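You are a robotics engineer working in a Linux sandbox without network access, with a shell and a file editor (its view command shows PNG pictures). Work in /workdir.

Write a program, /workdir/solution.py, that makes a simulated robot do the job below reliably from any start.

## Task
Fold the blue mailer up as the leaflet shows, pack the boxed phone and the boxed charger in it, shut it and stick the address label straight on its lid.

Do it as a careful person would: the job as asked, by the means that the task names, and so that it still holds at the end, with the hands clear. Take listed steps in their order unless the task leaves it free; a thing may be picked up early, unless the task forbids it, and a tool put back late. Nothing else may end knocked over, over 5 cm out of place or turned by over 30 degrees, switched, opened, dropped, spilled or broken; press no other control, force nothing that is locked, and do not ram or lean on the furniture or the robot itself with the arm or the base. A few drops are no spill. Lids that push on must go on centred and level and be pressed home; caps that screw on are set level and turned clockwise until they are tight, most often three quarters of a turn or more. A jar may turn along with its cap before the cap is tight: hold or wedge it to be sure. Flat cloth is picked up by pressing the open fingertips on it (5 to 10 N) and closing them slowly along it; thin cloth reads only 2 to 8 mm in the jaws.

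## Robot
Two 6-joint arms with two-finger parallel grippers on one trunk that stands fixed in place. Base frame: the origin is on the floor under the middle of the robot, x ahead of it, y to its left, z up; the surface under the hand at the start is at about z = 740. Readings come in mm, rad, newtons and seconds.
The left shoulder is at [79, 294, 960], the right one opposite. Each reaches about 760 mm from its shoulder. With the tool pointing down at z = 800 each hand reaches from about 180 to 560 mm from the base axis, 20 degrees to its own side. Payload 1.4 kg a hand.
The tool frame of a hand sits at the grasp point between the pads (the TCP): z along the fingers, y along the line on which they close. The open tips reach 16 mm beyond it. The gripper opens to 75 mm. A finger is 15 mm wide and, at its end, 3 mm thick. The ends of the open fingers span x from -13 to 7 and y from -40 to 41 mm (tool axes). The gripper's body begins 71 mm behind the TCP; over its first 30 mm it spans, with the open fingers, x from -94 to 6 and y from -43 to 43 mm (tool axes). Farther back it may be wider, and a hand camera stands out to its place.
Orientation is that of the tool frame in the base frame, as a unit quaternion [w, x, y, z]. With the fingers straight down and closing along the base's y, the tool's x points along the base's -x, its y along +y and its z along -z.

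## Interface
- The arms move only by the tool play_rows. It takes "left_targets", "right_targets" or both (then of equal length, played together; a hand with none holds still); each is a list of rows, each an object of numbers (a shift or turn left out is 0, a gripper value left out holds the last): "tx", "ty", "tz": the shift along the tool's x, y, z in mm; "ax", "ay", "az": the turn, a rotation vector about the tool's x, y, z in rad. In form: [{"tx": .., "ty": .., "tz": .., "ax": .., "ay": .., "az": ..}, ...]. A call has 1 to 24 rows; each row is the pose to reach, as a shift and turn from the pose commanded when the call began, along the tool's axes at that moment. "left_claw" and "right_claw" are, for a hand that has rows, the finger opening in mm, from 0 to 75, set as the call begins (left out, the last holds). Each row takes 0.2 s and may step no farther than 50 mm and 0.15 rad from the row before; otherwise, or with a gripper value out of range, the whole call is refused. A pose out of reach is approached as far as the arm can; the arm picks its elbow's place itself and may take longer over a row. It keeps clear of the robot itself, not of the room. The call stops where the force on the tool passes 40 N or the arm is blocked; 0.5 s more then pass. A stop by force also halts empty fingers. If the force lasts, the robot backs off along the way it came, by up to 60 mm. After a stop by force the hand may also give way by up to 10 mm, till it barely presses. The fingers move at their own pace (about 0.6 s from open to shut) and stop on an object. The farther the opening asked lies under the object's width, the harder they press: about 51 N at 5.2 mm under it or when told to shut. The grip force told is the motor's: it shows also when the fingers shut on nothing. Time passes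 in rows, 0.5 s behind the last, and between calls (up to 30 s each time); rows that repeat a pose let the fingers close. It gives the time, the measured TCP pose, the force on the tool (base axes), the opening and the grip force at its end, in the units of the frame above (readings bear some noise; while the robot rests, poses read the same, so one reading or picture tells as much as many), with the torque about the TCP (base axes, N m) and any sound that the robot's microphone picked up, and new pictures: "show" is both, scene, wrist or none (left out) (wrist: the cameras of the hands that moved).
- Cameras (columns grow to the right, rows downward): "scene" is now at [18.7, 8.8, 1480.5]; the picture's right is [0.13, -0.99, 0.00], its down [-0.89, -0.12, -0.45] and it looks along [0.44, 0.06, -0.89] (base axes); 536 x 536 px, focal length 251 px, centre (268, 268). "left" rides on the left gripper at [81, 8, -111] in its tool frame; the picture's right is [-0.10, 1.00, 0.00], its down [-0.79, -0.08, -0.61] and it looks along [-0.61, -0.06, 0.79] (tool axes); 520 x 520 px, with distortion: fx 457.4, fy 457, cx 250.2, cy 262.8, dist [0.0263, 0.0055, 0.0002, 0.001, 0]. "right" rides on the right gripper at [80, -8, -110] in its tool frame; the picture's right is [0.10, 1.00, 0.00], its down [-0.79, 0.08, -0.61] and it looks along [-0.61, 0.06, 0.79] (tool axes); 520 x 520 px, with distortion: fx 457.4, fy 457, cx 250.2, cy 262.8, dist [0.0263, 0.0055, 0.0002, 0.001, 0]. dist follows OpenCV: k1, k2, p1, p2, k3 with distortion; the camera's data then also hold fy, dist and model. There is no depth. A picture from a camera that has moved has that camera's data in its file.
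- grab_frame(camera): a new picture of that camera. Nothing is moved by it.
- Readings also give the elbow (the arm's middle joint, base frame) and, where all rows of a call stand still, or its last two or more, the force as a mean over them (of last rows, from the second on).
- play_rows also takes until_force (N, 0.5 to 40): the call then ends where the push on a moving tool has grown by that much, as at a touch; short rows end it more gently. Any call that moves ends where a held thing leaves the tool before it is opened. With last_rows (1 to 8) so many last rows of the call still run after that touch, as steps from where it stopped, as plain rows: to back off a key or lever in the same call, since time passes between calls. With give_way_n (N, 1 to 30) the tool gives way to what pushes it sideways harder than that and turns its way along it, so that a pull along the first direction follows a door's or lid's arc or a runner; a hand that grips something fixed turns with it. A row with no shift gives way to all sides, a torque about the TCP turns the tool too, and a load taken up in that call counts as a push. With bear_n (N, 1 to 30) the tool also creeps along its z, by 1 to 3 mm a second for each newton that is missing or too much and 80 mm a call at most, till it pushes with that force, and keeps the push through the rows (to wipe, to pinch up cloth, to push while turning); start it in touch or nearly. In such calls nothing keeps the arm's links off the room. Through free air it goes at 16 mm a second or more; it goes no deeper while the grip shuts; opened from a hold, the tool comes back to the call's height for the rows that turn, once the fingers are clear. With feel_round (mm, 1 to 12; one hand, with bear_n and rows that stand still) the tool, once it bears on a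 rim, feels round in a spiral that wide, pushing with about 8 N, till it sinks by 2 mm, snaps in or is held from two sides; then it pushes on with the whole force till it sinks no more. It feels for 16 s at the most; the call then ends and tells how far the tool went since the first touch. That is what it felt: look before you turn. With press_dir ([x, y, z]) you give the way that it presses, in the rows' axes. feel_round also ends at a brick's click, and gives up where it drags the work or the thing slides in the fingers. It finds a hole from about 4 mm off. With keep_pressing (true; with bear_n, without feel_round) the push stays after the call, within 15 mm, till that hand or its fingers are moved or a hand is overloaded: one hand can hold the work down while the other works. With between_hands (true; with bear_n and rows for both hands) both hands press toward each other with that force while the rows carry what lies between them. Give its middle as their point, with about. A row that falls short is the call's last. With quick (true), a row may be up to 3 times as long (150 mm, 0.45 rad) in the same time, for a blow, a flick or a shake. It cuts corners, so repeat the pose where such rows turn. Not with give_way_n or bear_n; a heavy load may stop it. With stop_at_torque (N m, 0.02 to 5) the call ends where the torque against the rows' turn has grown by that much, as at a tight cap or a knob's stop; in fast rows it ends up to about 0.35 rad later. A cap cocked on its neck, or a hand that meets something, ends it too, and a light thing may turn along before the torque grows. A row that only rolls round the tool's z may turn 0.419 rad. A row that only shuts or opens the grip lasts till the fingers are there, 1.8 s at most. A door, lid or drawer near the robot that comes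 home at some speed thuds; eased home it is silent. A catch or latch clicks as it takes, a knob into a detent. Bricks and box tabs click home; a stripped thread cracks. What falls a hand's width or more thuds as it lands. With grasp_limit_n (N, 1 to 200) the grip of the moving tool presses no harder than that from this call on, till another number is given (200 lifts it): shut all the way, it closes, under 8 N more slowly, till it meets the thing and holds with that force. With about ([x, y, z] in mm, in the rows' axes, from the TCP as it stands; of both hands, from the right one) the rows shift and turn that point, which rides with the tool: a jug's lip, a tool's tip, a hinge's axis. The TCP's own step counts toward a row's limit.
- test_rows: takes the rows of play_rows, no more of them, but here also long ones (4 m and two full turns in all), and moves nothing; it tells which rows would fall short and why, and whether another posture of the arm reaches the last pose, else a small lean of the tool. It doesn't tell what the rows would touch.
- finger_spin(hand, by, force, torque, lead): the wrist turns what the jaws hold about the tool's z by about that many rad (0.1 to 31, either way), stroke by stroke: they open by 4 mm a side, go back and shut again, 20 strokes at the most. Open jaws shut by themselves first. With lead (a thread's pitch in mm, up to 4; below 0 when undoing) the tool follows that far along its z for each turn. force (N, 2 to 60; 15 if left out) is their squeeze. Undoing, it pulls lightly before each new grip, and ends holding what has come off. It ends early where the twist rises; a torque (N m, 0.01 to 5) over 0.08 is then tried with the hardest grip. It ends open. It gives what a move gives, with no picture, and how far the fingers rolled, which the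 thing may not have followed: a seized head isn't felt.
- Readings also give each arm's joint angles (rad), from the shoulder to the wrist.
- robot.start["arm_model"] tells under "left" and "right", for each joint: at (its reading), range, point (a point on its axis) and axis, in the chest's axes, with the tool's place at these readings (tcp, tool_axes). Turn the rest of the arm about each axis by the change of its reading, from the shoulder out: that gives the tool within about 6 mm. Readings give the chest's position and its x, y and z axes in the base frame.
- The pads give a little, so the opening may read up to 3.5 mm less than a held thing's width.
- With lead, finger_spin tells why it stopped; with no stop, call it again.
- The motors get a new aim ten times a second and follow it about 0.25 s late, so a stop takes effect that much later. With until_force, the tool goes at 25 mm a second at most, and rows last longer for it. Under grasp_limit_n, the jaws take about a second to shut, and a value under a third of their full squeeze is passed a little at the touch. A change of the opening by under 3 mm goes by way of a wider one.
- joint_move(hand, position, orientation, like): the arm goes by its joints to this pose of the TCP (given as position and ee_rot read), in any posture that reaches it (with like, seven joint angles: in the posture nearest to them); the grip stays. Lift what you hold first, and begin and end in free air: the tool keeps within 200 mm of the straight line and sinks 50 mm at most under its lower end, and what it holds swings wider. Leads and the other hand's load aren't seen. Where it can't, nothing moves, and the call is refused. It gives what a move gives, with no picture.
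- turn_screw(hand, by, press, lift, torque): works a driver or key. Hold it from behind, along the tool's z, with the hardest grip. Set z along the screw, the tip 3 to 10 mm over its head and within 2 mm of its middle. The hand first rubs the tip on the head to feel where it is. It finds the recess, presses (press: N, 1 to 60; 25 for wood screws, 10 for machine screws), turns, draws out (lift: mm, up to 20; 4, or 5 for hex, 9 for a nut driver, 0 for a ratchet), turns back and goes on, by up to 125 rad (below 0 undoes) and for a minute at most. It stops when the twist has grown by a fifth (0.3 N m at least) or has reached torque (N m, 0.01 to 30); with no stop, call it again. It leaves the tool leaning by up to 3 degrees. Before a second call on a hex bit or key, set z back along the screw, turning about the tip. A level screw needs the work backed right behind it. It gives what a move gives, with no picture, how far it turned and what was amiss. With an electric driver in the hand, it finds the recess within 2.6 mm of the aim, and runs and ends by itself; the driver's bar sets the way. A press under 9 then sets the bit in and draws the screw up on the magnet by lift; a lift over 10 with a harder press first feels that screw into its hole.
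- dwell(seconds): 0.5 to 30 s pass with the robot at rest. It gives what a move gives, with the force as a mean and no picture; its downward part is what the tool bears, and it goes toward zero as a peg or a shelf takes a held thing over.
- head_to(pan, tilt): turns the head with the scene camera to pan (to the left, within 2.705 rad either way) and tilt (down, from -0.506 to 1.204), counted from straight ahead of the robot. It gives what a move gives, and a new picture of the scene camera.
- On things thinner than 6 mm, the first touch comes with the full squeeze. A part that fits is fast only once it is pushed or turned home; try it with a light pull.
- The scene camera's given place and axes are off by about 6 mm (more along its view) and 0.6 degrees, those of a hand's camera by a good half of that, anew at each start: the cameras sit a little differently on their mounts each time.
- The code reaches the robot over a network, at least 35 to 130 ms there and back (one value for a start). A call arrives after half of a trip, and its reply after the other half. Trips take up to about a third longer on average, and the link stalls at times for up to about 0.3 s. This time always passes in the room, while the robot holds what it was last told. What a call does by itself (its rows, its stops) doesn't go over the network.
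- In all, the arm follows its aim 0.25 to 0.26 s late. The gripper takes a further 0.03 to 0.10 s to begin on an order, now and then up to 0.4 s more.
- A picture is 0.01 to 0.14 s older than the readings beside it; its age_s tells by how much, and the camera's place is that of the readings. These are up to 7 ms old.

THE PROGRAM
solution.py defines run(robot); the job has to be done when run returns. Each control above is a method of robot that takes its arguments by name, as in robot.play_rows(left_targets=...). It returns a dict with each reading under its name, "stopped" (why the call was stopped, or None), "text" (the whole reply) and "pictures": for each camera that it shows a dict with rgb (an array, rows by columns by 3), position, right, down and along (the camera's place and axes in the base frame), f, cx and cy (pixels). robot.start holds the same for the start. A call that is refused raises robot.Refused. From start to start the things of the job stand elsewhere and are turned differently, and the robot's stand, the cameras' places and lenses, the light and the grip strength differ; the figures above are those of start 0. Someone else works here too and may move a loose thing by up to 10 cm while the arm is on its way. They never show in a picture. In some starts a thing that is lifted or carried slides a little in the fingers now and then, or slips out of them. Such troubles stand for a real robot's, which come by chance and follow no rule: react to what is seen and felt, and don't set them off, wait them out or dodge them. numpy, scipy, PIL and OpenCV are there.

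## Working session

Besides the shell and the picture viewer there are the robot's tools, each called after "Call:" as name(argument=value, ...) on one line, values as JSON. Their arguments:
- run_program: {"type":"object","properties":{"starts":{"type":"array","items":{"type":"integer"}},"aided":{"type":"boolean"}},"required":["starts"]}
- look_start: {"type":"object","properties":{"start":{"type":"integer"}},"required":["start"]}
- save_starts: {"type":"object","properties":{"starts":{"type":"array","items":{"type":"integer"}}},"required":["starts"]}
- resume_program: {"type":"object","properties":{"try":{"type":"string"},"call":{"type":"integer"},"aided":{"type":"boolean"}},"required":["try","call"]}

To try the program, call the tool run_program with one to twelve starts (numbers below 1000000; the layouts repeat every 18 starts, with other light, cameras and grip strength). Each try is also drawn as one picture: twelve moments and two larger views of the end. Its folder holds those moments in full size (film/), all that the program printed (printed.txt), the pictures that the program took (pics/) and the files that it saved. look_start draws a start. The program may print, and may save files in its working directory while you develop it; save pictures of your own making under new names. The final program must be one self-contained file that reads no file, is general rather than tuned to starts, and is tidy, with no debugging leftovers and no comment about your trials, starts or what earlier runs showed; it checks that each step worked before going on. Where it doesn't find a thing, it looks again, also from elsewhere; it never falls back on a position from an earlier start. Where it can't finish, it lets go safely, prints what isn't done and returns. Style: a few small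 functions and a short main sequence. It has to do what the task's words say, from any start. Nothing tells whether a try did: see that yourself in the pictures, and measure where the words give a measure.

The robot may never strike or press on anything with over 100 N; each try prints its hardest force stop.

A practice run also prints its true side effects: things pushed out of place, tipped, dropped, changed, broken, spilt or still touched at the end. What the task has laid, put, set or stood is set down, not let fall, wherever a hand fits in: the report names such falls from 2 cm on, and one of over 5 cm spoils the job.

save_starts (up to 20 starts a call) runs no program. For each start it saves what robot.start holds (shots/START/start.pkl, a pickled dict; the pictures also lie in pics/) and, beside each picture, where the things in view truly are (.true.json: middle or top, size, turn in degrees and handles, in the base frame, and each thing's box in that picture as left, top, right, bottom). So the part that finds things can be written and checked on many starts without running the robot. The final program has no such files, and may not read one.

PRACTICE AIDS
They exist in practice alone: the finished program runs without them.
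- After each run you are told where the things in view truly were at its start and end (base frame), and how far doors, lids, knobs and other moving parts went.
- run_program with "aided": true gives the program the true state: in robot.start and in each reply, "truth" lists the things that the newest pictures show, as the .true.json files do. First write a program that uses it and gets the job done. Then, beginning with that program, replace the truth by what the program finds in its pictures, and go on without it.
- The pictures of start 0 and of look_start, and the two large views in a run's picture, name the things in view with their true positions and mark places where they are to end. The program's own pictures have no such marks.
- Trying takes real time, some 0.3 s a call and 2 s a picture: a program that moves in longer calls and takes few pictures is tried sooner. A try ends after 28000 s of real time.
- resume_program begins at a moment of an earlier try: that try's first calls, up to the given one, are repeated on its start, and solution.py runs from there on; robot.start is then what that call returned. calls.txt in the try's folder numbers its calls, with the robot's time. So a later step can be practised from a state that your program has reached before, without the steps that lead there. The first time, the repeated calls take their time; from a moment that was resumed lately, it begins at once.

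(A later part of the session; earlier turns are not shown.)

```bash
cd /workdir/dev; cat exp.py st.py
```

```text
import pickle, cv2, os
from ctl import *
from box import *
import geo
np.set_printoptions(precision=1,suppress=True,linewidth=220)
AB={'front wall':'F','back wall':'B','lid':'Lid','tuck flap':'Tk','left front ear':'lfe','right front ear':'rfe','left back ear':'lbe','right back ear':'rbe','left outer wall':'lo','left wall top':'lt','left inner wall':'li','right outer wall':'ro','right wall top':'rt','right inner wall':'ri','left lid wing':'lw','right lid wing':'rw'}
KEY={'front wall':'front','back wall':'back','lid':'lid','tuck flap':'tuck',**{f'{h} {a}':(b,s) for h,s in SIDE.items() for a,b in (('front ear','front ear'),('back ear','back ear'),('outer wall','outer'),('wall top','top'),('inner wall','inner'),('lid wing','wing'))}}
class Spy:
    def __init__(s,robot,n=0): s.r=robot; s.n=n; s.start=robot.start; s.Refused=robot.Refused; s.pics=[]; s.last=robot.start; s.tag=''; s.rec=[]
    def __getattr__(s,name):
        def f(**kw):
            r=getattr(s.r,name)(**kw); s.n+=1
            extra=[l for l in r['text'].split('\n') if not l.startswith(('left_','right_','chest','head','clock','taken','stops so')) and 'joints allow' not in l]
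            if extra: print('   !',s.n,extra)
            for c,p in (r.get('pictures') or {}).items():
                s.pics.append((s.n,c,s.tag,p))
            s.last=r
            return r
        return f
def truth(r): return {t['name']:t for t in r.get('truth',[])}
def angles(r):
    T=truth(r); o=' '.join(f"{a}={T['blue mailer '+n]['now']:.0f}" for n,a in AB.items() if 'blue mailer '+n in T and abs(T['blue mailer '+n]['now'])>.5)
    if 'blue mailer' in T: m=T['blue mailer']; o=f"M{[int(v) for v in m['centre']]} {m['yaw']+90:.0f} t{m['tilt']:.0f} "+o
    return o
class X(Rig):
    def play(s,aims,**o):
        q0={h:a.q for h,a in s.arms.items()}; a0={h:ik(h,a.aim) for h,a in s.arms.items()}
        Rig.play(s,aims,**o)
        with open('servo.pkl','ab') as f:
            for h in aims:
                a=s.arms[h]; pickle.dump(dict(h=h,n=s.robot.n,q0=q0[h],path=[a0[h]]+[ik(h,T) for T in aims[h]],q=a.q,way=a.way,wrench=a.wrench,goal=a.goal_q,F=s.reply[h+'_contact_force'],tq=s.reply[h+'_ft_torque']),f)
    def setup(s,start):
        E,s.M=pickle.load(open('/workdir/dev/cal.pkl','rb'))[start]
        for h,a in s.arms.items(): a.err=E[h]; a.goal=a.pose
    def rep(s,tag,hands=('left','right')):
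        o=f'{s.robot.n:3d} {tag:10s}'
        for h in hands:
            a=s.arms[h]; p=apply(inv(s.M)@a.pose,[0,0,16]); g=apply(inv(s.M)@a.goal,[0,0,16])
            o+=f' {h[0]} {p} e{p-g} f{s.M[:3,:3].T@a.push()} w{a.width:.0f} r{np.linalg.norm(s.reply[h+"_contact_force"]):.0f}'
        print(o,'|',angles(s.robot.last),s.check())
    def check(s):
        A=s.known(); L,R=[s.arms[h] for h in SIDE]; d=geo.dist(geo.parts('left',L.pose,L.width),geo.parts('right',R.pose,R.width))[0]
        o=[f'{d[1]}~{d[2]}:{d[0]:.0f}'] if d[0]<20 else []
        return ' '.join(o+[t for h in SIDE for t in geo.touching(h,s.arms[h].pose,s.arms[h].width,s.M,A)])
    def known(s):
        s.A=getattr(s,'A',{})
        for n,t in truth(s.robot.last).items():
            if 'now' in t and n[12:] in KEY: s.A[KEY[n[12:]]]=t['now']
        return s.A
    def go(s,left=None,right=None,fl=None,fr=None,cl=None,cr=None,tag=None,**kw):
        """poses: T, (T,f) or lists of these, in the mailer frame; fl/fr ramp over plain T's"""
        P={}
        for h,T,f in (('left',left,fl),('right',right,fr)):
            if T is None: continue
            T=T if isinstance(T,list) else [T]; six=lambda f:np.resize(np.r_[(np.array(f,float).reshape(-1,3)@s.M[:3,:3].T).ravel(),0,0,0],6)
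            f0=s.arms[h].wrench; f1=six(f if f is not None else [0,0,0])
            P[h]=[(s.M@t[0],six(t[1])) if isinstance(t,tuple) else (s.M@t,f1) for i,t in enumerate(T)]
            m=min(margin(h,t[0]) for t in P[h])
            if m<.05: print('MARGIN',tag,h,m)
        s.robot.tag=tag or ''
        s.move(P,claw={h:c for h,c in (('left',cl),('right',cr)) if c is not None},**kw)
        if tag: s.rep(tag,list(P))
    def two(s,sd,a=None,b=None,ca=None,cb=None,**kw):
        """a: poses of the hand on side sd, written as for the left; b: the other hand"""
        if sd>0: s.go(left=a,right=b,cl=ca,cr=cb,**kw)
        else: s.go(right=mirror(a),left=mirror(b),cr=ca,cl=cb,**kw)
    def snap(s,*cams,tag=''):
        s.robot.tag=tag
        for c in cams:
            r=s.robot.grab_frame(camera=c); print('    snap',s.robot.n,c,tag,angles(r))
    def keep(s,name):
        rob=s.robot; s.robot=None; s.n=rob.n; rep=s.reply; s.reply=None
        pickle.dump(s,open(f'state_{name}.pkl','wb')); s.robot=rob; s.reply=rep; print('KEEP',name,rob.n)
    @staticmethod
    def load(robot,path):
        s=pickle.load(open('/workdir/runs/'+path,'rb')); s.robot=Spy(robot,s.n); s.reply=robot.start; return s
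    def sheet(s,cols=4,size=390):
        ims=[]
        for n,c,tag,p in s.robot.pics:
            im=p['rgb'][:,:,::-1]
            if c=='scene':
                from vis0 import project,cam_frame
                u=project(p,cam_frame(p),s.M[:3,3]+[20,0,30]).astype(int); im=im[max(0,u[1]-90):u[1]+90,max(0,u[0]-90):u[0]+90]
            else: im=im[::-1,::-1]
            im=cv2.resize((255*(im/255.)**.7).astype(np.uint8),(size,size),interpolation=cv2.INTER_CUBIC if c=='scene' else cv2.INTER_AREA)
            cv2.putText(im,f'{n} {c} {tag}',(4,18),0,.6,(0,255,255),2); ims.append(im)
        while len(ims)%cols: ims.append(ims[0]*0)
        for k in range(0,len(ims),cols*3):
            part=ims[k:k+cols*3]
            cv2.imwrite(f'/workdir/v/s{k//(cols*3)}.png',np.vstack([np.hstack(part[i:i+cols]) for i in range(0,len(part),cols)]))

import sys
sys.stdout=open('log.txt','w',buffering=1)
def tip(x,h): return apply(inv(x.M)@x.arms[h].pose,[0,0,16])
def frc(x,h): return x.M[:3,:3].T@x.arms[h].push()
def one(x,h,T,f=None,c=None,**kw): x.go(**{h:T,'f'+h[0]:f,'c'+h[0]:c},**kw)
def catch(x,h,edge,inward,R,N=4):
    """tip on the table, against the edge; returns the tip's place"""
    edge,inward=np.array(edge,float),np.array(inward,float); Z=np.array([0,0,1.])
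    one(x,h,at(edge-10*inward+10*Z,R),step=15,settle=1)
    one(x,h,at(edge-9*inward+1*Z,R),[0,0,-1.5],step=3,tag='down')
    z0=tip(x,h)[2]
    one(x,h,at(edge-2*inward+z0*Z,R),2*inward-1*Z,step=3,tag='in')
    one(x,h,at(edge-2*inward+z0*Z,R),N*inward-2.*Z,step=3,tag='in')
    return tip(x,h)
def arc(hinge,out,a,r,off=0.):
    """point at angle a (deg) round a hinge, r along the panel, off on its outer side"""
    a=np.radians(a); out=np.array(out,float); Z=np.array([0,0,1.])
    return np.array(hinge,float)+r*(np.cos(a)*out+np.sin(a)*Z)+off*(np.sin(a)*out-np.cos(a)*Z)

def wr(*pairs):
    """wrench about the tip centre from (offset, force) pairs"""
    return np.r_[sum(np.array(f,float) for o,f in pairs),sum(np.cross(o,f) for o,f in pairs)]
Z=np.array([0,0,1.])
def unit(a): return np.array([np.cos(np.radians(a)),np.sin(np.radians(a)),0])
def turn(axis,a): return Rot.from_rotvec(np.array(axis,float)*np.radians(a)).as_matrix()
def side(R,d):
    """+1 if the +y finger lies toward d"""
    return np.sign(R[:,1]@d)
def pin(x,h,p,R,f=(0,0,-17),c=0,finger=0,high=60):
    p=np.array(p,float)
    one(x,h,at(p+high*Z,R,finger),c=c)
    one(x,h,at(p+8*Z,R,finger),step=15,settle=1)
    one(x,h,at(p-2*Z,R,finger),step=4)
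    one(x,h,at(p,R,finger),f,tag='pin')
def unpin(x,h,*path,**kw):
    g=inv(x.M)@x.arms[h].goal
    one(x,h,g); one(x,h,[frame(p=12*Z)@g,*path],**kw)
def pry(x,h,edge,out,yaw,top=32,N=17,L=8,sq=20):
    out=np.array(out,float); axis=np.cross(out,Z); p=np.array(edge,float)-70.5*out+3*Z
    R=lambda a:turn(axis,a)@lean(yaw); sg=side(R(0),-out)
    def F(a,l):
        j=R(a)[:,1]*sg*34
        return wr((j,[0,0,-N-l]),(-j,turn(axis,a)@[0,0,l]))
    pin(x,h,p,R(-3.5),F(0,-6),75,sg*37.5)
    one(x,h,at(p,R(-3.5),sg*34),F(0,-6),0,grasp_limit_n=sq,hold=6,tag='close')
    w=x.arms[h].width; p[:2]=apply(inv(x.M)@x.arms[h].pose,[0,sg*w/2,16])[:2]
    one(x,h,[at(p,R(a),sg*w/2) for a in (3,12)],F(12,L),step=6,tag='crack')
    w=x.arms[h].width; p[:2]=apply(inv(x.M)@x.arms[h].pose,[0,sg*w/2,16])[:2]
    one(x,h,at(p,R(top),sg*w/2),F(top,L*.8),step=6,tag='pried')
    one(x,h,at(p,R(top),sg*w/2),None,75)
    one(x,h,[at(p+12*Z+6*out,R(top),sg*37),at(p+70*Z,R(10),sg*37)],tag='off',grasp_limit_n=200)
def tilt(yaw,ax,ay): return rx(np.radians(-ay))@ry(np.radians(ax))@lean(yaw)
def locate(x):
    """update the mailer frame from truth (rounded to 1 mm / 1 deg; the yaw from the hinge points)"""
    r=x.robot.grab_frame(camera='scene'); T=truth(r); x.known(); m=T['blue mailer']
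    P,Q=[(0,0)],[m['centre'][:2]]
    for n,p in (('front wall',(-51.6,0)),('back wall',(51.6,0)),('left outer wall',(0,93.2)),('right outer wall',(0,-93.2))):
        if 'blue mailer '+n in T: P.append(p); Q.append(T['blue mailer '+n]['pivot'][:2])
    P,Q=np.array(P,float),np.array(Q,float); a=np.radians(m['yaw']+90)
    H=(P-P.mean(0)).T@(Q-Q.mean(0))
    if len(P)>3: a=np.arctan2(H[0,1]-H[1,0],H[0,0]+H[1,1])
    x.M=frame(rz(a),[*(Q.mean(0)-rz(a)[:2,:2]@P.mean(0)),740]); print('    located',x.robot.n,x.M[:2,3],round(np.degrees(a),1),angles(r))
def park(x,*hands):
    for h in hands:
        g=inv(x.M)@x.arms[h].goal; up=frame(p=max(0,110-g[2,3])*Z)@g
        one(x,h,[up,inv(x.M)@at([330,x.M[1,3]+SIDE[h]*270,890],lean(0,0,10))],step=40)
def drag(x,h,to,yaw=0):
    R=lean(90*-SIDE[h]); pin(x,h,[-10,0,3],R,(0,0,-16),75); M=frame(rz(np.radians(yaw)),[*to,740]); D=inv(x.M)@M
    f=D[:3,3]/(np.linalg.norm(D[:3,3])+3)*5.5
    one(x,h,D@at([-10,0,3],R),f+[0,0,-16],step=8,tag='drag'); unpin(x,h)

FLIP=np.diag([1.,-1,1,1])
def mirror(w):
    if w is None: return None
    if isinstance(w,list): return [mirror(t) for t in w]
    if isinstance(w,tuple): return (FLIP@w[0]@FLIP,np.resize(np.r_[w[1],0,0,0],6)*[1,-1,1,-1,1,-1])
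    return FLIP@w@FLIP
HAND={1:'left',-1:'right'}
def here(x,sd,other=False):
    """the goal of the hand on side sd (or of the other), in the left convention"""
    g=inv(x.M)@x.arms[HAND[-sd if other else sd]].goal
    return g if sd>0 else mirror(g)
def up(T,z): return frame(p=z*Z)@T
def pin2(x,sd,p,R,N=18,high=70,other=True,c=0):
    p=np.array(p,float); k='b' if other else 'a'; go=lambda w,**kw:x.two(sd,**{k:w},**kw)
    g=here(x,sd,other)
    go([up(g,max(0,high+30-g[2,3])),at(p+high*Z,R)],**{'c'+k:c},step=35)
    go(at(p+8*Z,R),step=15,settle=1)
    go([(at(p-1*Z,R),[0,0,0]),(at(p,R),[0,0,-N])],step=4,tag='pin')
def pry2(x,sd,edge,out,yaw,span=59,gape=75,top=32,N=19,O=7,L=8,sq=20,st=0,show='none'):
    out=np.array(out,float); axis=np.cross(out,Z); p=np.array(edge,float)-(gape-4.5)*out+3*Z; h=HAND[sd]
    go=lambda w,c=None,**kw:x.two(sd,w,ca=c,show=show if kw.get('tag') else 'none',**kw)
    R=lambda a:turn(axis,a)@lean(yaw)@ry(np.radians(st)); sg=side(R(0),-out)
    def F(a,l,n=N):
        j=R(a)[:,1]*sg*(span/2+2)
        return wr((j,[0,0,-n-l]),(-j,turn(axis,a)@[0,0,l]))
    def inner():
        T=inv(x.M)@x.arms[h].pose; T=T if sd>0 else mirror(T); w=x.arms[h].width
        return np.r_[apply(T,[0,sg*w/2,16])[:2],3],sg*w/2
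    g=here(x,sd); T=at(p,R(-3.5),sg*gape/2)
    go([up(g,max(0,100-g[2,3])),up(T,60)],gape,step=35)
    go(up(T,7),step=15,settle=1)
    go([(up(T,-2),[0,0,0]),(T,F(0,-O))],step=4)
    go((at(np.array(edge)-span*out+3*Z,R(-3.5),sg*span/2),F(0,-O)),span-16,grasp_limit_n=sq,hold=7,tag='close')
    p,f=inner()
    go([(at(p,R(1),f),F(0,1,N-2)),(at(p,R(14),f),F(14,L,N-4))],step=4,tag='crack')
    p,f=inner()
    if x.arms[h].width<span-10:
        go(at(p,R(14),f),gape,hold=1); go([at(p+5*Z,R(24),sg*35),at(p+70*Z,R(0),sg*37)]); return False
    go((at(p,R(top),f),F(top,L*.8,N-6)),step=6,tag='pried')
    go(at(p,R(top),f),75)
    go([at(p+12*Z+6*out,R(top),sg*37),at(p+70*Z,R(min(top,20)),sg*37)],tag='off',grasp_limit_n=200)
    return True
from exp import *
X_=np.array([1.,0,0]); Y_=np.array([0,1.,0]); O3=np.zeros(3)
class H:
    """one hand, seen in the left convention for side sd; other=True: the far hand"""
    def __init__(s,x,sd,other=False): s.x,s.sd,s.other=x,sd,other; s.name=HAND[-sd if other else sd]
    @property
    def arm(s): return s.x.arms[s.name]
    def conv(s,T): T=inv(s.x.M)@T; return T if s.sd>0 else mirror(T)
    @property
    def pose(s): return s.conv(s.arm.pose)
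    @property
    def goal(s): return s.conv(s.arm.goal)
    @property
    def tip(s): return apply(s.pose,[0,0,16])
    def go(s,w,c=None,**kw):
        s.x.two(s.sd,**({'b':w,'cb':c} if s.other else {'a':w,'ca':c}),**kw)
    def over(s,T,c=None,high=70,z=100):
        g=s.goal; s.go([up(g,max(0,z-g[2,3])),up(T,high)],c,step=35)
    def land(s,T,F,tol=1.5,tries=3,tag='land'):
        F=np.array(F,float); off=O3
        s.go(up(T,25),step=20); 
        for k in range(tries):
            A=frame(p=off)@T
            s.go(up(A,5),step=7,settle=1)
            s.go([(up(A,-1),F*0),(up(A,-1),F*.15),(up(A,-1),F*.15),(A,F*.4),(A,F)],step=3)
            e=(s.tip-apply(T,[0,0,16]))*[1,1,0]
            if np.linalg.norm(e)<tol or k==tries-1: break
            print('    land miss',e); s.go([A,up(A,12)],step=6)
        s.x.rep(tag,[s.name])
    def lift(s,*path,**kw): g=s.goal; s.go([g,up(g,12),*path],**kw)
    def park(s):
        g=s.goal; P=s.conv(at([330,s.x.M[1,3]+SIDE[s.name]*270,890],lean(0,0,10)))
        s.go([up(g,max(0,110-g[2,3])),P],step=40)
def pry3(h,edge,out,yaw,span=59,gape=75,top=32,N=19,O=7,L=8,sq=20,st=0):
    out=np.array(out,float); axis=np.cross(out,Z); p=np.array(edge,float)-(gape-4.5)*out+3*Z; go=h.go
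    R=lambda a:turn(axis,a)@lean(yaw)@ry(np.radians(st)); sg=side(R(0),-out)
    def F(a,l,n=N):
        j=R(a)[:,1]*sg*(span/2+2)
        return wr((j,[0,0,-n-l]),(-j,turn(axis,a)@[0,0,l]))
    def inner():
        w=h.arm.width; return np.r_[apply(h.pose,[0,sg*w/2,16])[:2],3],sg*w/2
    T=at(p,R(-3.5),sg*gape/2)
    h.over(T,gape); h.land(T,F(0,-O),tol=2)
    go((at(np.array(edge)-span*out+3*Z,R(-3.5),sg*span/2),F(0,-O)),span-16,grasp_limit_n=sq,hold=7,tag='close')
    p,f=inner()
    go([(at(p,R(1),f),F(0,1,N-2)),(at(p,R(14),f),F(14,L,N-4))],step=4,tag='crack')
    p,f=inner()
    if h.arm.width<span-10:
        go(at(p,R(14),f),gape,hold=1); go([at(p+5*Z,R(24),sg*35),at(p+70*Z,R(0),sg*37)]); return False
    go((at(p,R(top),f),F(top,L*.8,N-6)),step=6,tag='pried')
    go(at(p,R(top),f),75)
    go([at(p+12*Z+6*out,R(top),sg*37),at(p+70*Z,R(min(top,20)),sg*37)],tag='off',grasp_limit_n=200)
    return True
def table(keys,a,*rows): return [np.interp(a,keys,r) for r in rows]
BT=np.array([[12,178,54,20,0,-20,45,.1,0,.2],[28,178,46,20,0,-18,58,.8,0,.7],[45,178,44,15,0,-8,58,1,0,.5],[65,178,46,10,0,0,52,1,0,.2],[88,170,45,7,10,5,42,1,.5,0],
    [105,145,30,6,55,14,28,1,1,0],[120,90,20,5,70,18,20,1,1.5,0],[135,58,20,5,70,12,15,1,1.5,0],[150,50,20,4,70,5,10,1,1,0],[176,50,20,3,70,0,10,1,0,0]])
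def BW(a,f=1.):
    r,y,off,yaw,ax,ay,g,along,fy=table(BT[:,0],a,*BT[:,1:].T)
    return (at(arc([51.6,y,1.5],X_,a,r,off),tilt(yaw,ax,ay)),f*(arc(O3,X_,a,-along,-400/r*g)-Y_*fy))
def back_sweep(x,sd):
    w,h=H(x,sd),H(x,sd,True)
    R=lambda a:tilt(90,0,-15)@rx(0) if a==0 else ry(np.radians(a))@tilt(90,0,-15); g=side(R(0),X_)*37.5; j=37*X_
    T=at([-99,0,3],R(-14),-g); h.over(T,75); h.go(up(T,25),settle=1); h.go([T,(T,wr((-j,[0,0,-7])))],step=5,tag='rock')
    out=at(arc([51.6,105,1.5],X_,12,180,28),tilt(0,-25,30))
    w.over(out,0); w.go(out,settle=1); w.go(BW(12,0),step=12,tag='under',show='both')
    T=at([-25,0,3],R(6),g); h.go([(at([-99,0,3],R(-4),-g),wr((-j,[0,0,-7]),(j,[0,0,-2]))),(T,wr((j,[0,0,-22])))],step=3,tag='pin'); locate(x)
    w.go([BW(a) for a in (28,45)],step=12,tag='B45')
    w.go([BW(a) for a in (65,88)],step=12,tag='B88',show='scene')
    w.go([BW(65,.4),BW(45,0),BW(35,0)],step=15,tag='rest')
    T=at([0,-205,3],tilt(90,0,-30)); h.lift(frame(p=[-20,-20,50])@h.goal,frame(p=[-90,0,80])@T,up(T,70),step=30); locate(x); h.go(up(T,60),70); h.land(T,wr((12*X_,[0,0,-22])),tol=3); x.keep('stage2')
def back_sweep2(x,sd):
    w,h=H(x,sd),H(x,sd,True)
    for A in ([45,65,88],[105,115]): w.go([BW(a) for a in A],step=12,tag=f'B{A[-1]}',show='scene')
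    w.go([BW(120,.7),(BW(135)[0],[-1.5,0,-2.5])],step=7,tag='B135')
    for F in ([-3,0,-7],[-5,0,-14],[-5.5,0,-20],[-5.5,0,-22]):
        w.go((at(w.tip,w.goal[:3,:3]),F),step=7,tag='press')
    x.snap('scene'); w.go(w.pose,tag='unload')
    w.go([BW(135,0),BW(120,0),BW(105,0),BW(88,0),frame(p=[35,0,0])@BW(88,0)[0]],step=20,tag='back')
    w.go(frame(p=[0,110,40])@w.goal,tag='out'); w.park()
    h.lift(up(h.goal,70)); h.park(); locate(x)
def carry(x,h,p,R,to,yaw=0,N=9,w=60):
    T=at(p,R); h.over(T,w); h.go(up(T,8),step=12,settle=1); h.go([up(T,-1),(T,[0,0,-N])],step=4)
    D=h.conv(frame(rz(np.radians(yaw)),[*to,740])); d=apply(D,p)-p; f=d/(np.linalg.norm(d)+3)*.4*N-N*Z; G=D@T
    h.go([(blend(T,G,.1),f),(G,f)],step=10,tag='carry'); e=(apply(G,[0,0,16])-h.tip)*[1,1,0]
    h.go((frame(p=e)@G,f),step=4,tag='carry'); h.go([h.pose,up(h.pose,15)])
FT=np.array([[10,65,24,10,-75,-28,10,5,-.5],[20,64,24,11,-75,-28,10,5,0],[40,60,24,11,-75,-30,14,4,1.2],[60,52,30,8,-65,-30,20,3.5,1],[90,47,42,6,-35,-30,30,3,-.5],[115,48,52,5,-10,-30,36,2,-2],[135,52,60,4,5,-28,38,1,-3]])
def FW(a,f=1.):
    r,y,off,yaw,ax,ay,fx,fz=table(FT[:,0],a,*FT[:,1:].T)
    return (at(arc([-51.6,y,1.5],-X_,a,r,off),tilt(yaw,ax,ay)),f*np.array([fx,0,fz]))
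def front_sweep(x,sd):
    w,h=H(x,sd),H(x,sd,True)
    T=at([22,-12,3],tilt(100,-6,-24)); h.over(frame(p=[-40,0,0])@T,0); h.go([frame(p=[-25,0,25])@T,up(T,8)],step=12,settle=1); h.go([up(T,-1),(T,[0,0,-20])],step=4,tag='pin')
    A=frame(p=[-10,0,0])@FW(10)[0]; w.over(frame(p=[0,30,0])@A,0,high=50); w.go(A,step=15,settle=1)
    x.two(sd,[FW(10,.2),FW(10)],step=4,tag='F10'); x.two(sd,[FW(20)],step=4,tag='F20'); x.two(sd,[FW(40)],step=4,tag='F40',show='both')
    x.two(sd,[FW(60),FW(90)],step=7,tag='F90',show='both')
    w.go([FW(115),FW(135)],step=7,tag='F135',show='both')
    for F in ([3,0,-7],[5,0,-14],[5.5,0,-18]):
        w.go((at(w.tip,w.goal[:3,:3]),F),step=7,tag='press')
    w.go([w.pose,FW(115,0),FW(90,0),frame(p=[-25,0,0])@FW(90)[0]],step=12,tag='back'); w.park()
    h.lift(frame(p=[-15,-20,80])@T); h.park(); locate(x)

def ear_path(end,wall=86,top=165,z=13):
    """end: -1 front, +1 back"""
    P=[]
    for e in (-32,-15,10,35,60,85,110,130,150,top):
        a=np.radians(e); d=np.array([-end*np.sin(a),np.cos(a),0]); n=np.array([-end*np.cos(a),-np.sin(a),0])
        p=np.array([end*(51.6+z/np.tan(np.radians(wall))),90,z])+np.interp(e,[0,90,165],[33,31,33])*d-6*n
        ax=np.interp(e,[0,60,130],[-8,-4,5] if end<0 else [12,-5,-20]); f=np.interp(e,[-15,10,60,165],[0,1.5,1.5,1.2])
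        P.append((at(p,tilt(80,ax,30)),f*n))
    return P
def ear(x,sd,end):
    w=H(x,sd); P=ear_path(end); A=P[0][0]
    w.go([up(w.goal,max(0,70-w.goal[2,3])),frame(p=[0,45,60])@A,frame(p=[0,35,12])@A],0,step=30); w.go(A,step=12,settle=1,tag='start',show='both')
    w.go(P[1:6],step=8,tag='e85',show='both'); w.go(P[6:],step=6,tag='e165',show='both')
    G=P[-1][0]; w.go([G,frame(p=[-end*15,-5,10])@G,frame(p=[-end*22,-5,75])@G,frame(p=[-end*22,110,80])@G],step=20,tag='off',show='scene')
```

```bash
cd /workdir/dev; cat geo.py plan.py vis0.py tmpl.py errm.py mkcal.py last.sh; ls ../runs | tail -5; ls ../v
```

```text
import sys; sys.path.insert(0,'/workdir/dev')
from ctl import *
from scipy.spatial import cKDTree, ConvexHull
def skin(V,step=5.):
    V=np.array(V,float); out=[]
    for s in ConvexHull(V).simplices:
        a,b,c=V[s]; n=int(max(np.linalg.norm(a-b),np.linalg.norm(a-c),np.linalg.norm(b-c))/step)+1
        out+=[a+(b-a)*i/n+(c-a)*j/n for i in range(n+1) for j in range(n+1-i)]
    out=np.array(out); _,i=np.unique(np.round(out/step*1.5),axis=0,return_index=True); return np.r_[out[i],V]
def box(x,y,z): return [(a,b,c) for a in x for b in y for c in z]
def cyl(c0,c1,r):
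    c0,c1=np.array(c0,float),np.array(c1,float); d=(c1-c0)/np.linalg.norm(c1-c0); u=np.cross(d,[.3,.5,.8]); u/=np.linalg.norm(u); v=np.cross(d,u)
    return [c+r*(np.cos(a)*u+np.sin(a)*v) for c in (c0,c1) for a in np.arange(12)*np.pi/6]
FING=np.r_[skin(box((-6,6),(0,3),(16,))+box((-40,6),(0,10),(-25,))),skin(box((-40,6),(0,10),(-25,))+box((-70,6),(0,24),(-62,))),skin(box((-90,6),(0,24),(-71,-62)))]
RACK=skin(box((-70,-20),(-57,57),(-73,-88)))
BODY=skin(box((-94,6),(-43,43),(-71,-101))); MOT=skin(cyl([-44,0,-100],[-44,0,-195],30))
CAM={h:skin(box((72,105),(8*s-14,8*s+14),(-138,-105))) for h,s in SIDE.items()}; STALK=skin(box((-20,80),(-4,4),(-128,-120)))
def parts(h,T,w):
    q=ik(h,T); P,A,_=chain(h,q)
    d={'fing':apply(T,np.r_[FING+[0,w/2,0],(FING+[0,w/2,0])*[1,-1,1]]),'body':apply(T,np.r_[BODY,RACK] if w<45 else BODY),'mot':apply(T,MOT),'cam':apply(T,CAM[h]),'stalk':apply(T,STALK)}
    d['w5']=skin(cyl(P[4]-SIDE[h]*A[4]*10,P[4]+SIDE[h]*A[4]*70,30),8); d['w4']=skin(cyl(P[3]-A[3]*35,P[3]+A[3]*35,30),8)
    d['fore']=skin(cyl(P[3],P[3]+(P[2]-P[3])*.6,30),10)
    return d
def dist(A,B):
    out=[]
    for a in A:
        t=cKDTree(A[a])
        for b in B: out.append((t.query(B[b],distance_upper_bound=150)[0].min(),a,b))
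    return sorted(out)

from box import *
def boxdist(P,angles):
    """distance of points (mailer frame) to each panel"""
    F=folded(angles); out={}
    for n,(_,_,_,poly) in PANELS.items():
        Q=apply(inv(F[n]),P); A=np.array(poly,float); E=np.roll(A,-1,0)-A; N=np.c_[E[:,1],-E[:,0]]/np.linalg.norm(E,axis=1)[:,None]
        N*=np.sign(((A-A.mean(0))*N).sum(1))[:,None]
        d=np.maximum(((Q[:,None,:2]-A)*N).sum(2).max(1),0); out[n]=np.hypot(d,np.maximum(np.abs(Q[:,2]-1.5)-1.5,0))
    return out
def touching(h,T,w,M,angles,lim=4):
    o=[]
    for part,P in parts(h,T,w).items():
        if part in('fore','w4','w5'): continue
        Q=apply(inv(M),P); far=np.linalg.norm(apply(inv(T),P)[:,2:]-16,axis=1)>14
        for n,d in boxdist(Q[far],angles).items():
            if d.min()<lim: o.append(f"{h[0]}.{part}~{n if isinstance(n,str) else n[0]+'+-'[n[1]<0]}:{d.min():.0f}")
        if Q[far,2].min()<lim: o.append(f'{h[0]}.{part}~table:{Q[far,2].min():.0f}')
    return o
import sys; sys.path.insert(0,'/workdir/dev')
from ctl import *; from box import *; import geo
np.set_printoptions(precision=1,suppress=True,linewidth=220)
PLACES=[(376,36),(360,-15),(420,10),(400,130),(400,240)]
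def plate(P): return np.hypot(np.maximum(P[:,0]-150,0),np.maximum(np.abs(P[:,2]-883)-10,0)).min()
def chk(tag,left=None,right=None,A={},wl=0,wr=0,places=PLACES):
    H={h:(T,w) for h,T,w in (('left',left,wl),('right',right,wr)) if T is not None}; o=f'{tag:9s}'
    for h,(T,w) in H.items():
        Ms=[frame(rz(np.radians([*p,0][2])),[*p[:2],740]) for p in places]
        o+=f' {h[0]}m '+' '.join(f'{margin(h,M@T):.2f}' for M in Ms)
        PP=[(M,np.vstack(list(geo.parts(h,M@T,w).values()))) for M in Ms if ik(h,M@T) is not None]
        if PP:
            pl=[int(plate(P)) for M,P in PP]; wall=max((P[:,0]-M[0,3]+np.abs(P[:,1]-M[1,3])).max() for M,P in PP)
            o+=(f' plate{pl}' if min(pl)<50 else '')+(f' wall{wall:.0f}' if wall>480 else '')
    for p in places:
        M=frame(rz(np.radians([*p,0][2])),[*p[:2],740])
        if all(ik(h,M@T) is not None for h,(T,w) in H.items()):
            if len(H)==2:
                d=geo.dist(*[geo.parts(h,M@T,w) for h,(T,w) in H.items()]); o+=' | '+' '.join(f'{b}~{c}:{a:.0f}' for a,b,c in d[:2] if a<80)
            o+=' | '+' '.join(t for h,(T,w) in H.items() for t in geo.touching(h,M@T,w,M,A,6)); break
    print(o)
Z=np.array([0,0,1.])
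def unit(a): return np.array([np.cos(np.radians(a)),np.sin(np.radians(a)),0])
def inpoly(P,poly):
    A=np.array(poly,float); E=np.roll(A,-1,0)-A; N=np.c_[E[:,1],-E[:,0]]/np.linalg.norm(E,axis=1)[:,None]
    N*=np.sign(((A-A.mean(0))*N).sum(1))[:,None]
    return ((P[:,None,:2]-A)*N).sum(2).max(1)<0
FINE=np.r_[geo.skin(geo.box((-6,6),(-3,3),(16,))+geo.box((-40,6),(-10,10),(-25,)),1.5),geo.FING,geo.FING*[1,-1,1],geo.BODY,geo.RACK,geo.CAM['left']]
def tilt(yaw,ax,ay):
    """fingers down, hand shifted toward +x by angle ax and toward +y by ay"""
    return rx(np.radians(-ay))@ry(np.radians(ax))@lean(yaw)

def arc(hinge,out,a,r,off=0.):
    a=np.radians(a); out=np.array(out,float)
    return np.array(hinge,float)+r*(np.cos(a)*out+np.sin(a)*Z)+off*(np.sin(a)*out-np.cos(a)*Z)
import cv2, numpy as np
from kin import *
def cam_frame(pic):
    R=np.array([pic['right'],pic['down'],pic['along']]).T
    return frame(Rot.from_matrix(R).as_matrix(),pic['position'])
def project(pic,T,P):
    c=apply(inv(T),P); z=np.maximum(c[...,2],1e-3); x,y=c[...,0]/z,c[...,1]/z
    k1,k2,p1,p2,k3=pic.get('dist',np.zeros(5))
    r2=np.minimum(x*x+y*y,4); g=1+r2*(k1+r2*(k2+r2*k3))
    u=x*g+2*p1*x*y+p2*(r2+2*x*x); v=y*g+p1*(r2+2*y*y)+2*p2*x*y
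    return np.stack([pic['f']*u+pic['cx'],pic.get('fy',pic['f'])*v+pic['cy']],-1)
def rectify(pic,T,xr=(-130,285),yr=(-240,240),z=3,s=2.):
    X,Y=np.meshgrid(np.arange(xr[1],xr[0],-1/s),np.arange(yr[1],yr[0],-1/s),indexing='ij')
    uv=project(pic,T,np.stack([X,Y,X*0+z],-1)).astype(np.float32)
    return cv2.remap(pic['rgb'],uv[...,0],uv[...,1],cv2.INTER_CUBIC)
import sys; sys.path.insert(0,'/workdir/dev')
from raw import *; from vis0 import *
from scipy.optimize import least_squares
from scipy.ndimage import map_coordinates
HALF=[(-103.7,0),(-104.7,5),(-107,8.3),(-110.5,10.2),(-114.6,10.7),(-114.6,90),None,(-112.8,92),(-111.5,112),(-98,137),(-57,137),None,(-53,139),(-53,156.3),None,(-48.4,158),(-46,223.3),(-12,223.3),None,(12,223.3),(46,223.3),(48.4,158),None,(53,156.3),(53,139),None,(57,137),(98,137),(111.5,112),(112.5,98),None,(120.3,97),(127.3,110.5),(139.5,124),(158,136),(188.3,136),(206.3,85),None,(217,77.3),(251,77.3),(261,74.3),(268,67.3),(271,57),(271,0)]
def samples(half=HALF,step=3.):
    P,N=[],[]
    for a,b in zip(half,half[1:]):
        if a is None or b is None: continue
        a,b=np.array(a,float),np.array(b,float); l=np.linalg.norm(b-a); n=max(1,int(l/step)); d=(b-a)/l
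        for t in (np.arange(n)+.5)/n:
            for s in (1,-1):
                P.append([*(a+t*(b-a))*[1,s],3]); N.append([-d[1],d[0]*s,0])
    return np.array(P),np.array(N)
def creases():
    P,N=[],[]
    for x,w in ((-51.6,85),(51.6,85),(114.2,78),(215,74)):
        for y in np.arange(-w,w,6): P.append([x,y,3]);N.append([1,0,0])
    for y,a,b in ((93.2,-48,-14),(93.2,14,48),(90,-110,-58),(90,58,110),(82.5,120,205)):
        for x in np.arange(a,b,6):
            for s in (1,-1): P.append([x,y*s,3]);N.append([0,1,0])
    return np.array(P,float),np.array(N,float)
def maps(pic):
    im=cv2.GaussianBlur(pic['rgb'].astype(np.float32),(0,0),.7)
    return (im[...,2]-im[...,0])/(im.sum(-1)+30), im
def look(pic,T,P,N,reach,m):
    uv=project(pic,T,P); t=project(pic,T,P+np.cross(N,[0,0,1])*.5)-uv; o=project(pic,T,P+N*.5)-uv
    n=np.stack([-t[:,1],t[:,0]],1); n/=np.linalg.norm(n,axis=1)[:,None]+1e-9; n*=np.sign((n*o).sum(1))[:,None]
    s=np.arange(-reach-3,reach+3.01,.5); Q=uv[:,None]+n[:,None]*s[None,:,None]
    return uv,n,s,map_coordinates(m,[Q[...,1],Q[...,0]],order=1,cval=np.nan)
def fit(pic,T,use_crease=True,reaches=(45,30,20,12,8,5,4,3,3),half=HALF):
    b,im=maps(pic); P,N=samples(half); C,CN=creases()
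    for reach in reaches:
        uv,n,s,v=look(pic,T,P,N,reach,b); _,_,_,vb=look(pic,T,P,N,reach,im[...,2]-im[...,0]*.5)
        g=vb[:,:-2]-vb[:,2:]; 
        ok=np.zeros_like(g,bool); ok[:,5:-5]=(v[:,:-12]>.1)&(v[:,12:]<.03)
        ok&=(np.fmin.accumulate(v[:,::-1],1)[:,::-1][:,1:-1]<(-.08 if reach>6 else 0.0))
        g=np.where(ok,np.nan_to_num(g),0); k=(g*(1-.5*np.abs(s[1:-1])/(reach+3))).argmax(1); good=g.max(1)>4
        i=np.arange(len(k)); k=np.clip(k,2,g.shape[1]-3); w=g[i[:,None],k[:,None]+np.arange(-2,3)]; off=s[1:-1][k]+.5*(w@np.arange(-2,3))/(w.sum(1)+1e-9)
        PP,tg,nn,W=P[good],(uv+n*off[:,None])[good],n[good],np.ones(good.sum())
        ne=good.sum()
        if use_crease and reach<=8:
            uv,n,s,v=look(pic,T,C,CN,reach+4,cv2.GaussianBlur(im[...,2],(0,0),1.3)); _,_,_,vb=look(pic,T,C,CN,reach+4,b)
            g=(v[:,:-16]+v[:,16:])/2-v[:,8:-8]; gd=(np.nan_to_num(vb).min(1)>.12)&(np.nan_to_num(g).max(1)>3); off=s[8:-8][np.nan_to_num(g).argmax(1)]
            PP=np.r_[PP,C[gd]];tg=np.r_[tg,(uv+n*off[:,None])[gd]];nn=np.r_[nn,n[gd]];W=np.r_[W,np.ones(gd.sum())*use_crease]
        if len(PP)<10: return T,None
        c=PP.mean(0); A=frame(p=c)
        mk=lambda x: A@twist(x*[1,1,1,.005,.005,.005])@inv(A)@T
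        r=least_squares(lambda x: np.r_[W*((project(pic,mk(x),PP)-tg)*nn).sum(1),x*(.5 if reach>15 else .05)],np.zeros(6),loss='cauchy',f_scale=max(reach/4,.7))
        T=mk(r.x)
    res=r.fun[:len(PP)]
    return T,dict(n=ne,nc=len(PP)-ne,mad=np.median(np.abs(res[:ne])),res=res,P=PP,ne=ne)
if __name__=='__main__':
    acc=[];out={}
    for run,M in (('003_start0',frame(rz(np.radians(4.4)),[376,36,740])),('003_start3',frame(rz(np.radians(-6)),[367,50,740]))):
        L=pickle.load(open(f'/workdir/runs/{run}/log.pkl','rb'))
        for k,e in enumerate(L):
            if e['tag']!='cal': continue
            h,pic=list(e['r']['pictures'].items())[0]
            T0=inv(M)@cam_frame(pic); T,info=fit(pic,T0)
            out[run,k]=(T,info)
            if info and info['mad']<1 and info['n']>100:
                im=rectify(pic,T,s=3).astype(np.float32); bl=(im[...,2]-im[...,0])/(im.sum(-1)+30)
                bad=cv2.morphologyEx((np.abs(bl)<.06).astype(np.uint8),cv2.MORPH_OPEN,np.ones((15,15)))
                bad=cv2.dilate(bad,np.ones((21,21)))>0
                acc.append(np.where(bad[...,None],0,im).astype(np.uint8))
    print(len(acc),np.round([v[1]['mad'] for v in out.values() if v[1]],1))
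    S=sum(a.astype(np.float32) for a in acc); n=sum((a.sum(-1)>0).astype(np.float32) for a in acc)
    im=(S/np.maximum(n,1)[...,None]*1.4).clip(0,255).astype(np.uint8)[:,:,::-1].copy()
    cv2.imwrite('/workdir/v/mosaic.png',im)
    for p in HALF:
        if p:
            for s in (1,-1): cv2.circle(im,(round((240-p[1]*s)*3),round((285-p[0])*3)),2,(0,0,255),-1)
    cv2.imwrite('/workdir/v/a.png',im)
    pickle.dump(out,open('/workdir/dev/fits.pkl','wb'))
import sys; sys.path.insert(0,'/workdir/dev')
from raw import *; from vis0 import *; from tmpl import samples
from scipy.optimize import least_squares
np.set_printoptions(precision=2,suppress=True,linewidth=200)
F=pickle.load(open('/workdir/dev/fits.pkl','rb'))
for run,M in (('003_start0',frame(rz(np.radians(4.4)),[376,36,740])),('003_start3',frame(rz(np.radians(-6)),[367,50,740]))):
    L=pickle.load(open(f'/workdir/runs/{run}/log.pkl','rb'))
    for h in SIDE:
        D=[]
        for k,e in enumerate(L):
            if e['tag']=='cal' and h in e['r']['pictures']:
                T,info=F[run,k]; pic=e['r']['pictures'][h]
                if not info or info['mad']>.7 or info['n']<120: continue
                q=ik(h,tool(e['r'],h)); qc=ik(h,e['cmd'][h]); q0=joints(L[k-1]['r'],h)
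                D.append(dict(q=q,e=qc-q,s=np.sign(q-q0),X=inv(tool(e['r'],h))@cam_frame(pic),T=M@T,P=apply(M,info['P'][::5]),pic=pic,k=k))
        def grav(q):
            pts,ax,T=chain(h,q); ms=[(1.4,(pts[1]+pts[2])/2,2),(1.0,(pts[2]+pts[3])/2,3),(.5,(pts[3]+pts[4])/2,4),(.9,apply(T,[-35,0,-115]),6)]
            return np.array([sum(ax[j]@np.cross(p-pts[j],[0,0,-m*9.81e-3]) for m,p,n in ms if j<n) for j in range(6)])
        for d in D: d['g']=grav(d['q'])
        def model(x,d):
            q=d['q']+x[:6]*.01+x[12:18]*.001*d['g']+x[18:24]*.001*d['s']+x[24:30]*.001*np.tanh(d['g']*5)+x[36:42]*.001*(d['q']-[.4,.4,1.5,1.2,1.57,0])
            return twist(x[30:36]*[1,1,1,.001,.001,.001])@fk(h,q)@twist(x[6:12]*[1,1,1,.001,.001,.001])@d['X']
        def res(x):
            return np.concatenate([(project(d['pic'],model(x,d),d['P'])-project(d['pic'],d['T'],d['P'])).ravel()*3/np.sqrt(len(d['P'])) for d in D])
        print(run,h,len(D))
        for name,idx in (('none',[]),('off',range(6)),('off+cam',range(12)),('+flex',range(18)),('+lash dir',range(24)),('+lash grav',[*range(18),*range(24,30)]),('+base',[*range(18),*range(24,36)]),('all',range(42))):
            idx=list(idx); x=np.zeros(42)
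            def f(v):
                x[idx]=v; return np.r_[res(x),v*.1]
            if idx: r=least_squares(f,np.zeros(len(idx)),loss='soft_l1'); x[idx]=r.x
            tip=np.array([apply(d['T']@inv(d['X']),[0,0,0])-apply(model(x,d)@inv(d['X']),[0,0,0]) for d in D])
            ang=np.degrees([gap(d['T'],model(x,d))[1] for d in D])
            print(f'  {name:10s} px {np.sqrt((res(x)**2).sum()/9/len(D)):.2f} tip',np.sqrt((tip**2).mean(0)),'ang %.2f'%np.median(ang), x[idx].round(1) if name in('+flex','all') else '')
import sys; sys.path.insert(0,'/workdir/dev')
from raw import *; from vis0 import *; from ctl import *
from scipy.optimize import least_squares
np.set_printoptions(precision=2,suppress=True,linewidth=200)
F=pickle.load(open('/workdir/dev/fits.pkl','rb')); out={}
for run,M in (('003_start0',frame(rz(np.radians(4.4)),[376,36,740])),('003_start3',frame(rz(np.radians(-6)),[367,50,740]))):
    L=pickle.load(open(f'/workdir/runs/{run}/log.pkl','rb')); D=[]
    for k,e in enumerate(L):
        if e['tag']=='cal':
            h,pic=list(e['r']['pictures'].items())[0]; T,info=F[run,k]
            if not info or info['mad']>.4 or info['n']<120: continue
            q=ik(h,tool(e['r'],h)); qc=ik(h,e['cmd'][h])
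            D.append(dict(h=h,q=q,way=np.clip((qc-q)/DRAG,-1,1),X=inv(tool(e['r'],h))@cam_frame(pic),T=T,P=info['P'][::8],pic=pic))
    n=len(ARM_SPREAD)
    def parts(x): return {'left':x[:n]*ARM_SPREAD,'right':x[n:2*n]*ARM_SPREAD},M@twist([x[-3]*.5,x[-2]*.5,0,0,0,x[-1]*.004])
    def cam(E,d): return true_tool(d['h'],d['q'],d['way'],E[d['h']])@twist(E[d['h']][-6:])@d['X']
    def res(x):
        E,MM=parts(x)
        return np.concatenate([(project(d['pic'],inv(MM)@cam(E,d),d['P'])-project(d['pic'],d['T'],d['P'])).ravel()*2/np.sqrt(len(d['P'])) for d in D]+[x])
    r=least_squares(res,np.zeros(2*n+3),loss='soft_l1'); E,MM=parts(r.x)
    tip=np.array([apply(MM@d['T']@inv(d['X']),[0,0,0])-apply(cam(E,d)@inv(d['X']),[0,0,0]) for d in D])
    print(run,np.sqrt((tip**2).mean(0)),r.x[:n],r.x[n:],sep='\n')
    out[run[4:]]=(E,MM)
pickle.dump(out,open('/workdir/dev/cal.pkl','wb'))
#!/bin/bash
d=$(ls -d /workdir/runs/*/ | sort | tail -1); echo $d; cut -c1-${1:-220} $d/log.txt; tail -4 $d/printed.txt | cut -c1-200
040_start0
041_start0
042_start0
043_start0
044_start0
a.png
b.png
mosaic.png
s0.png
s1.png
```

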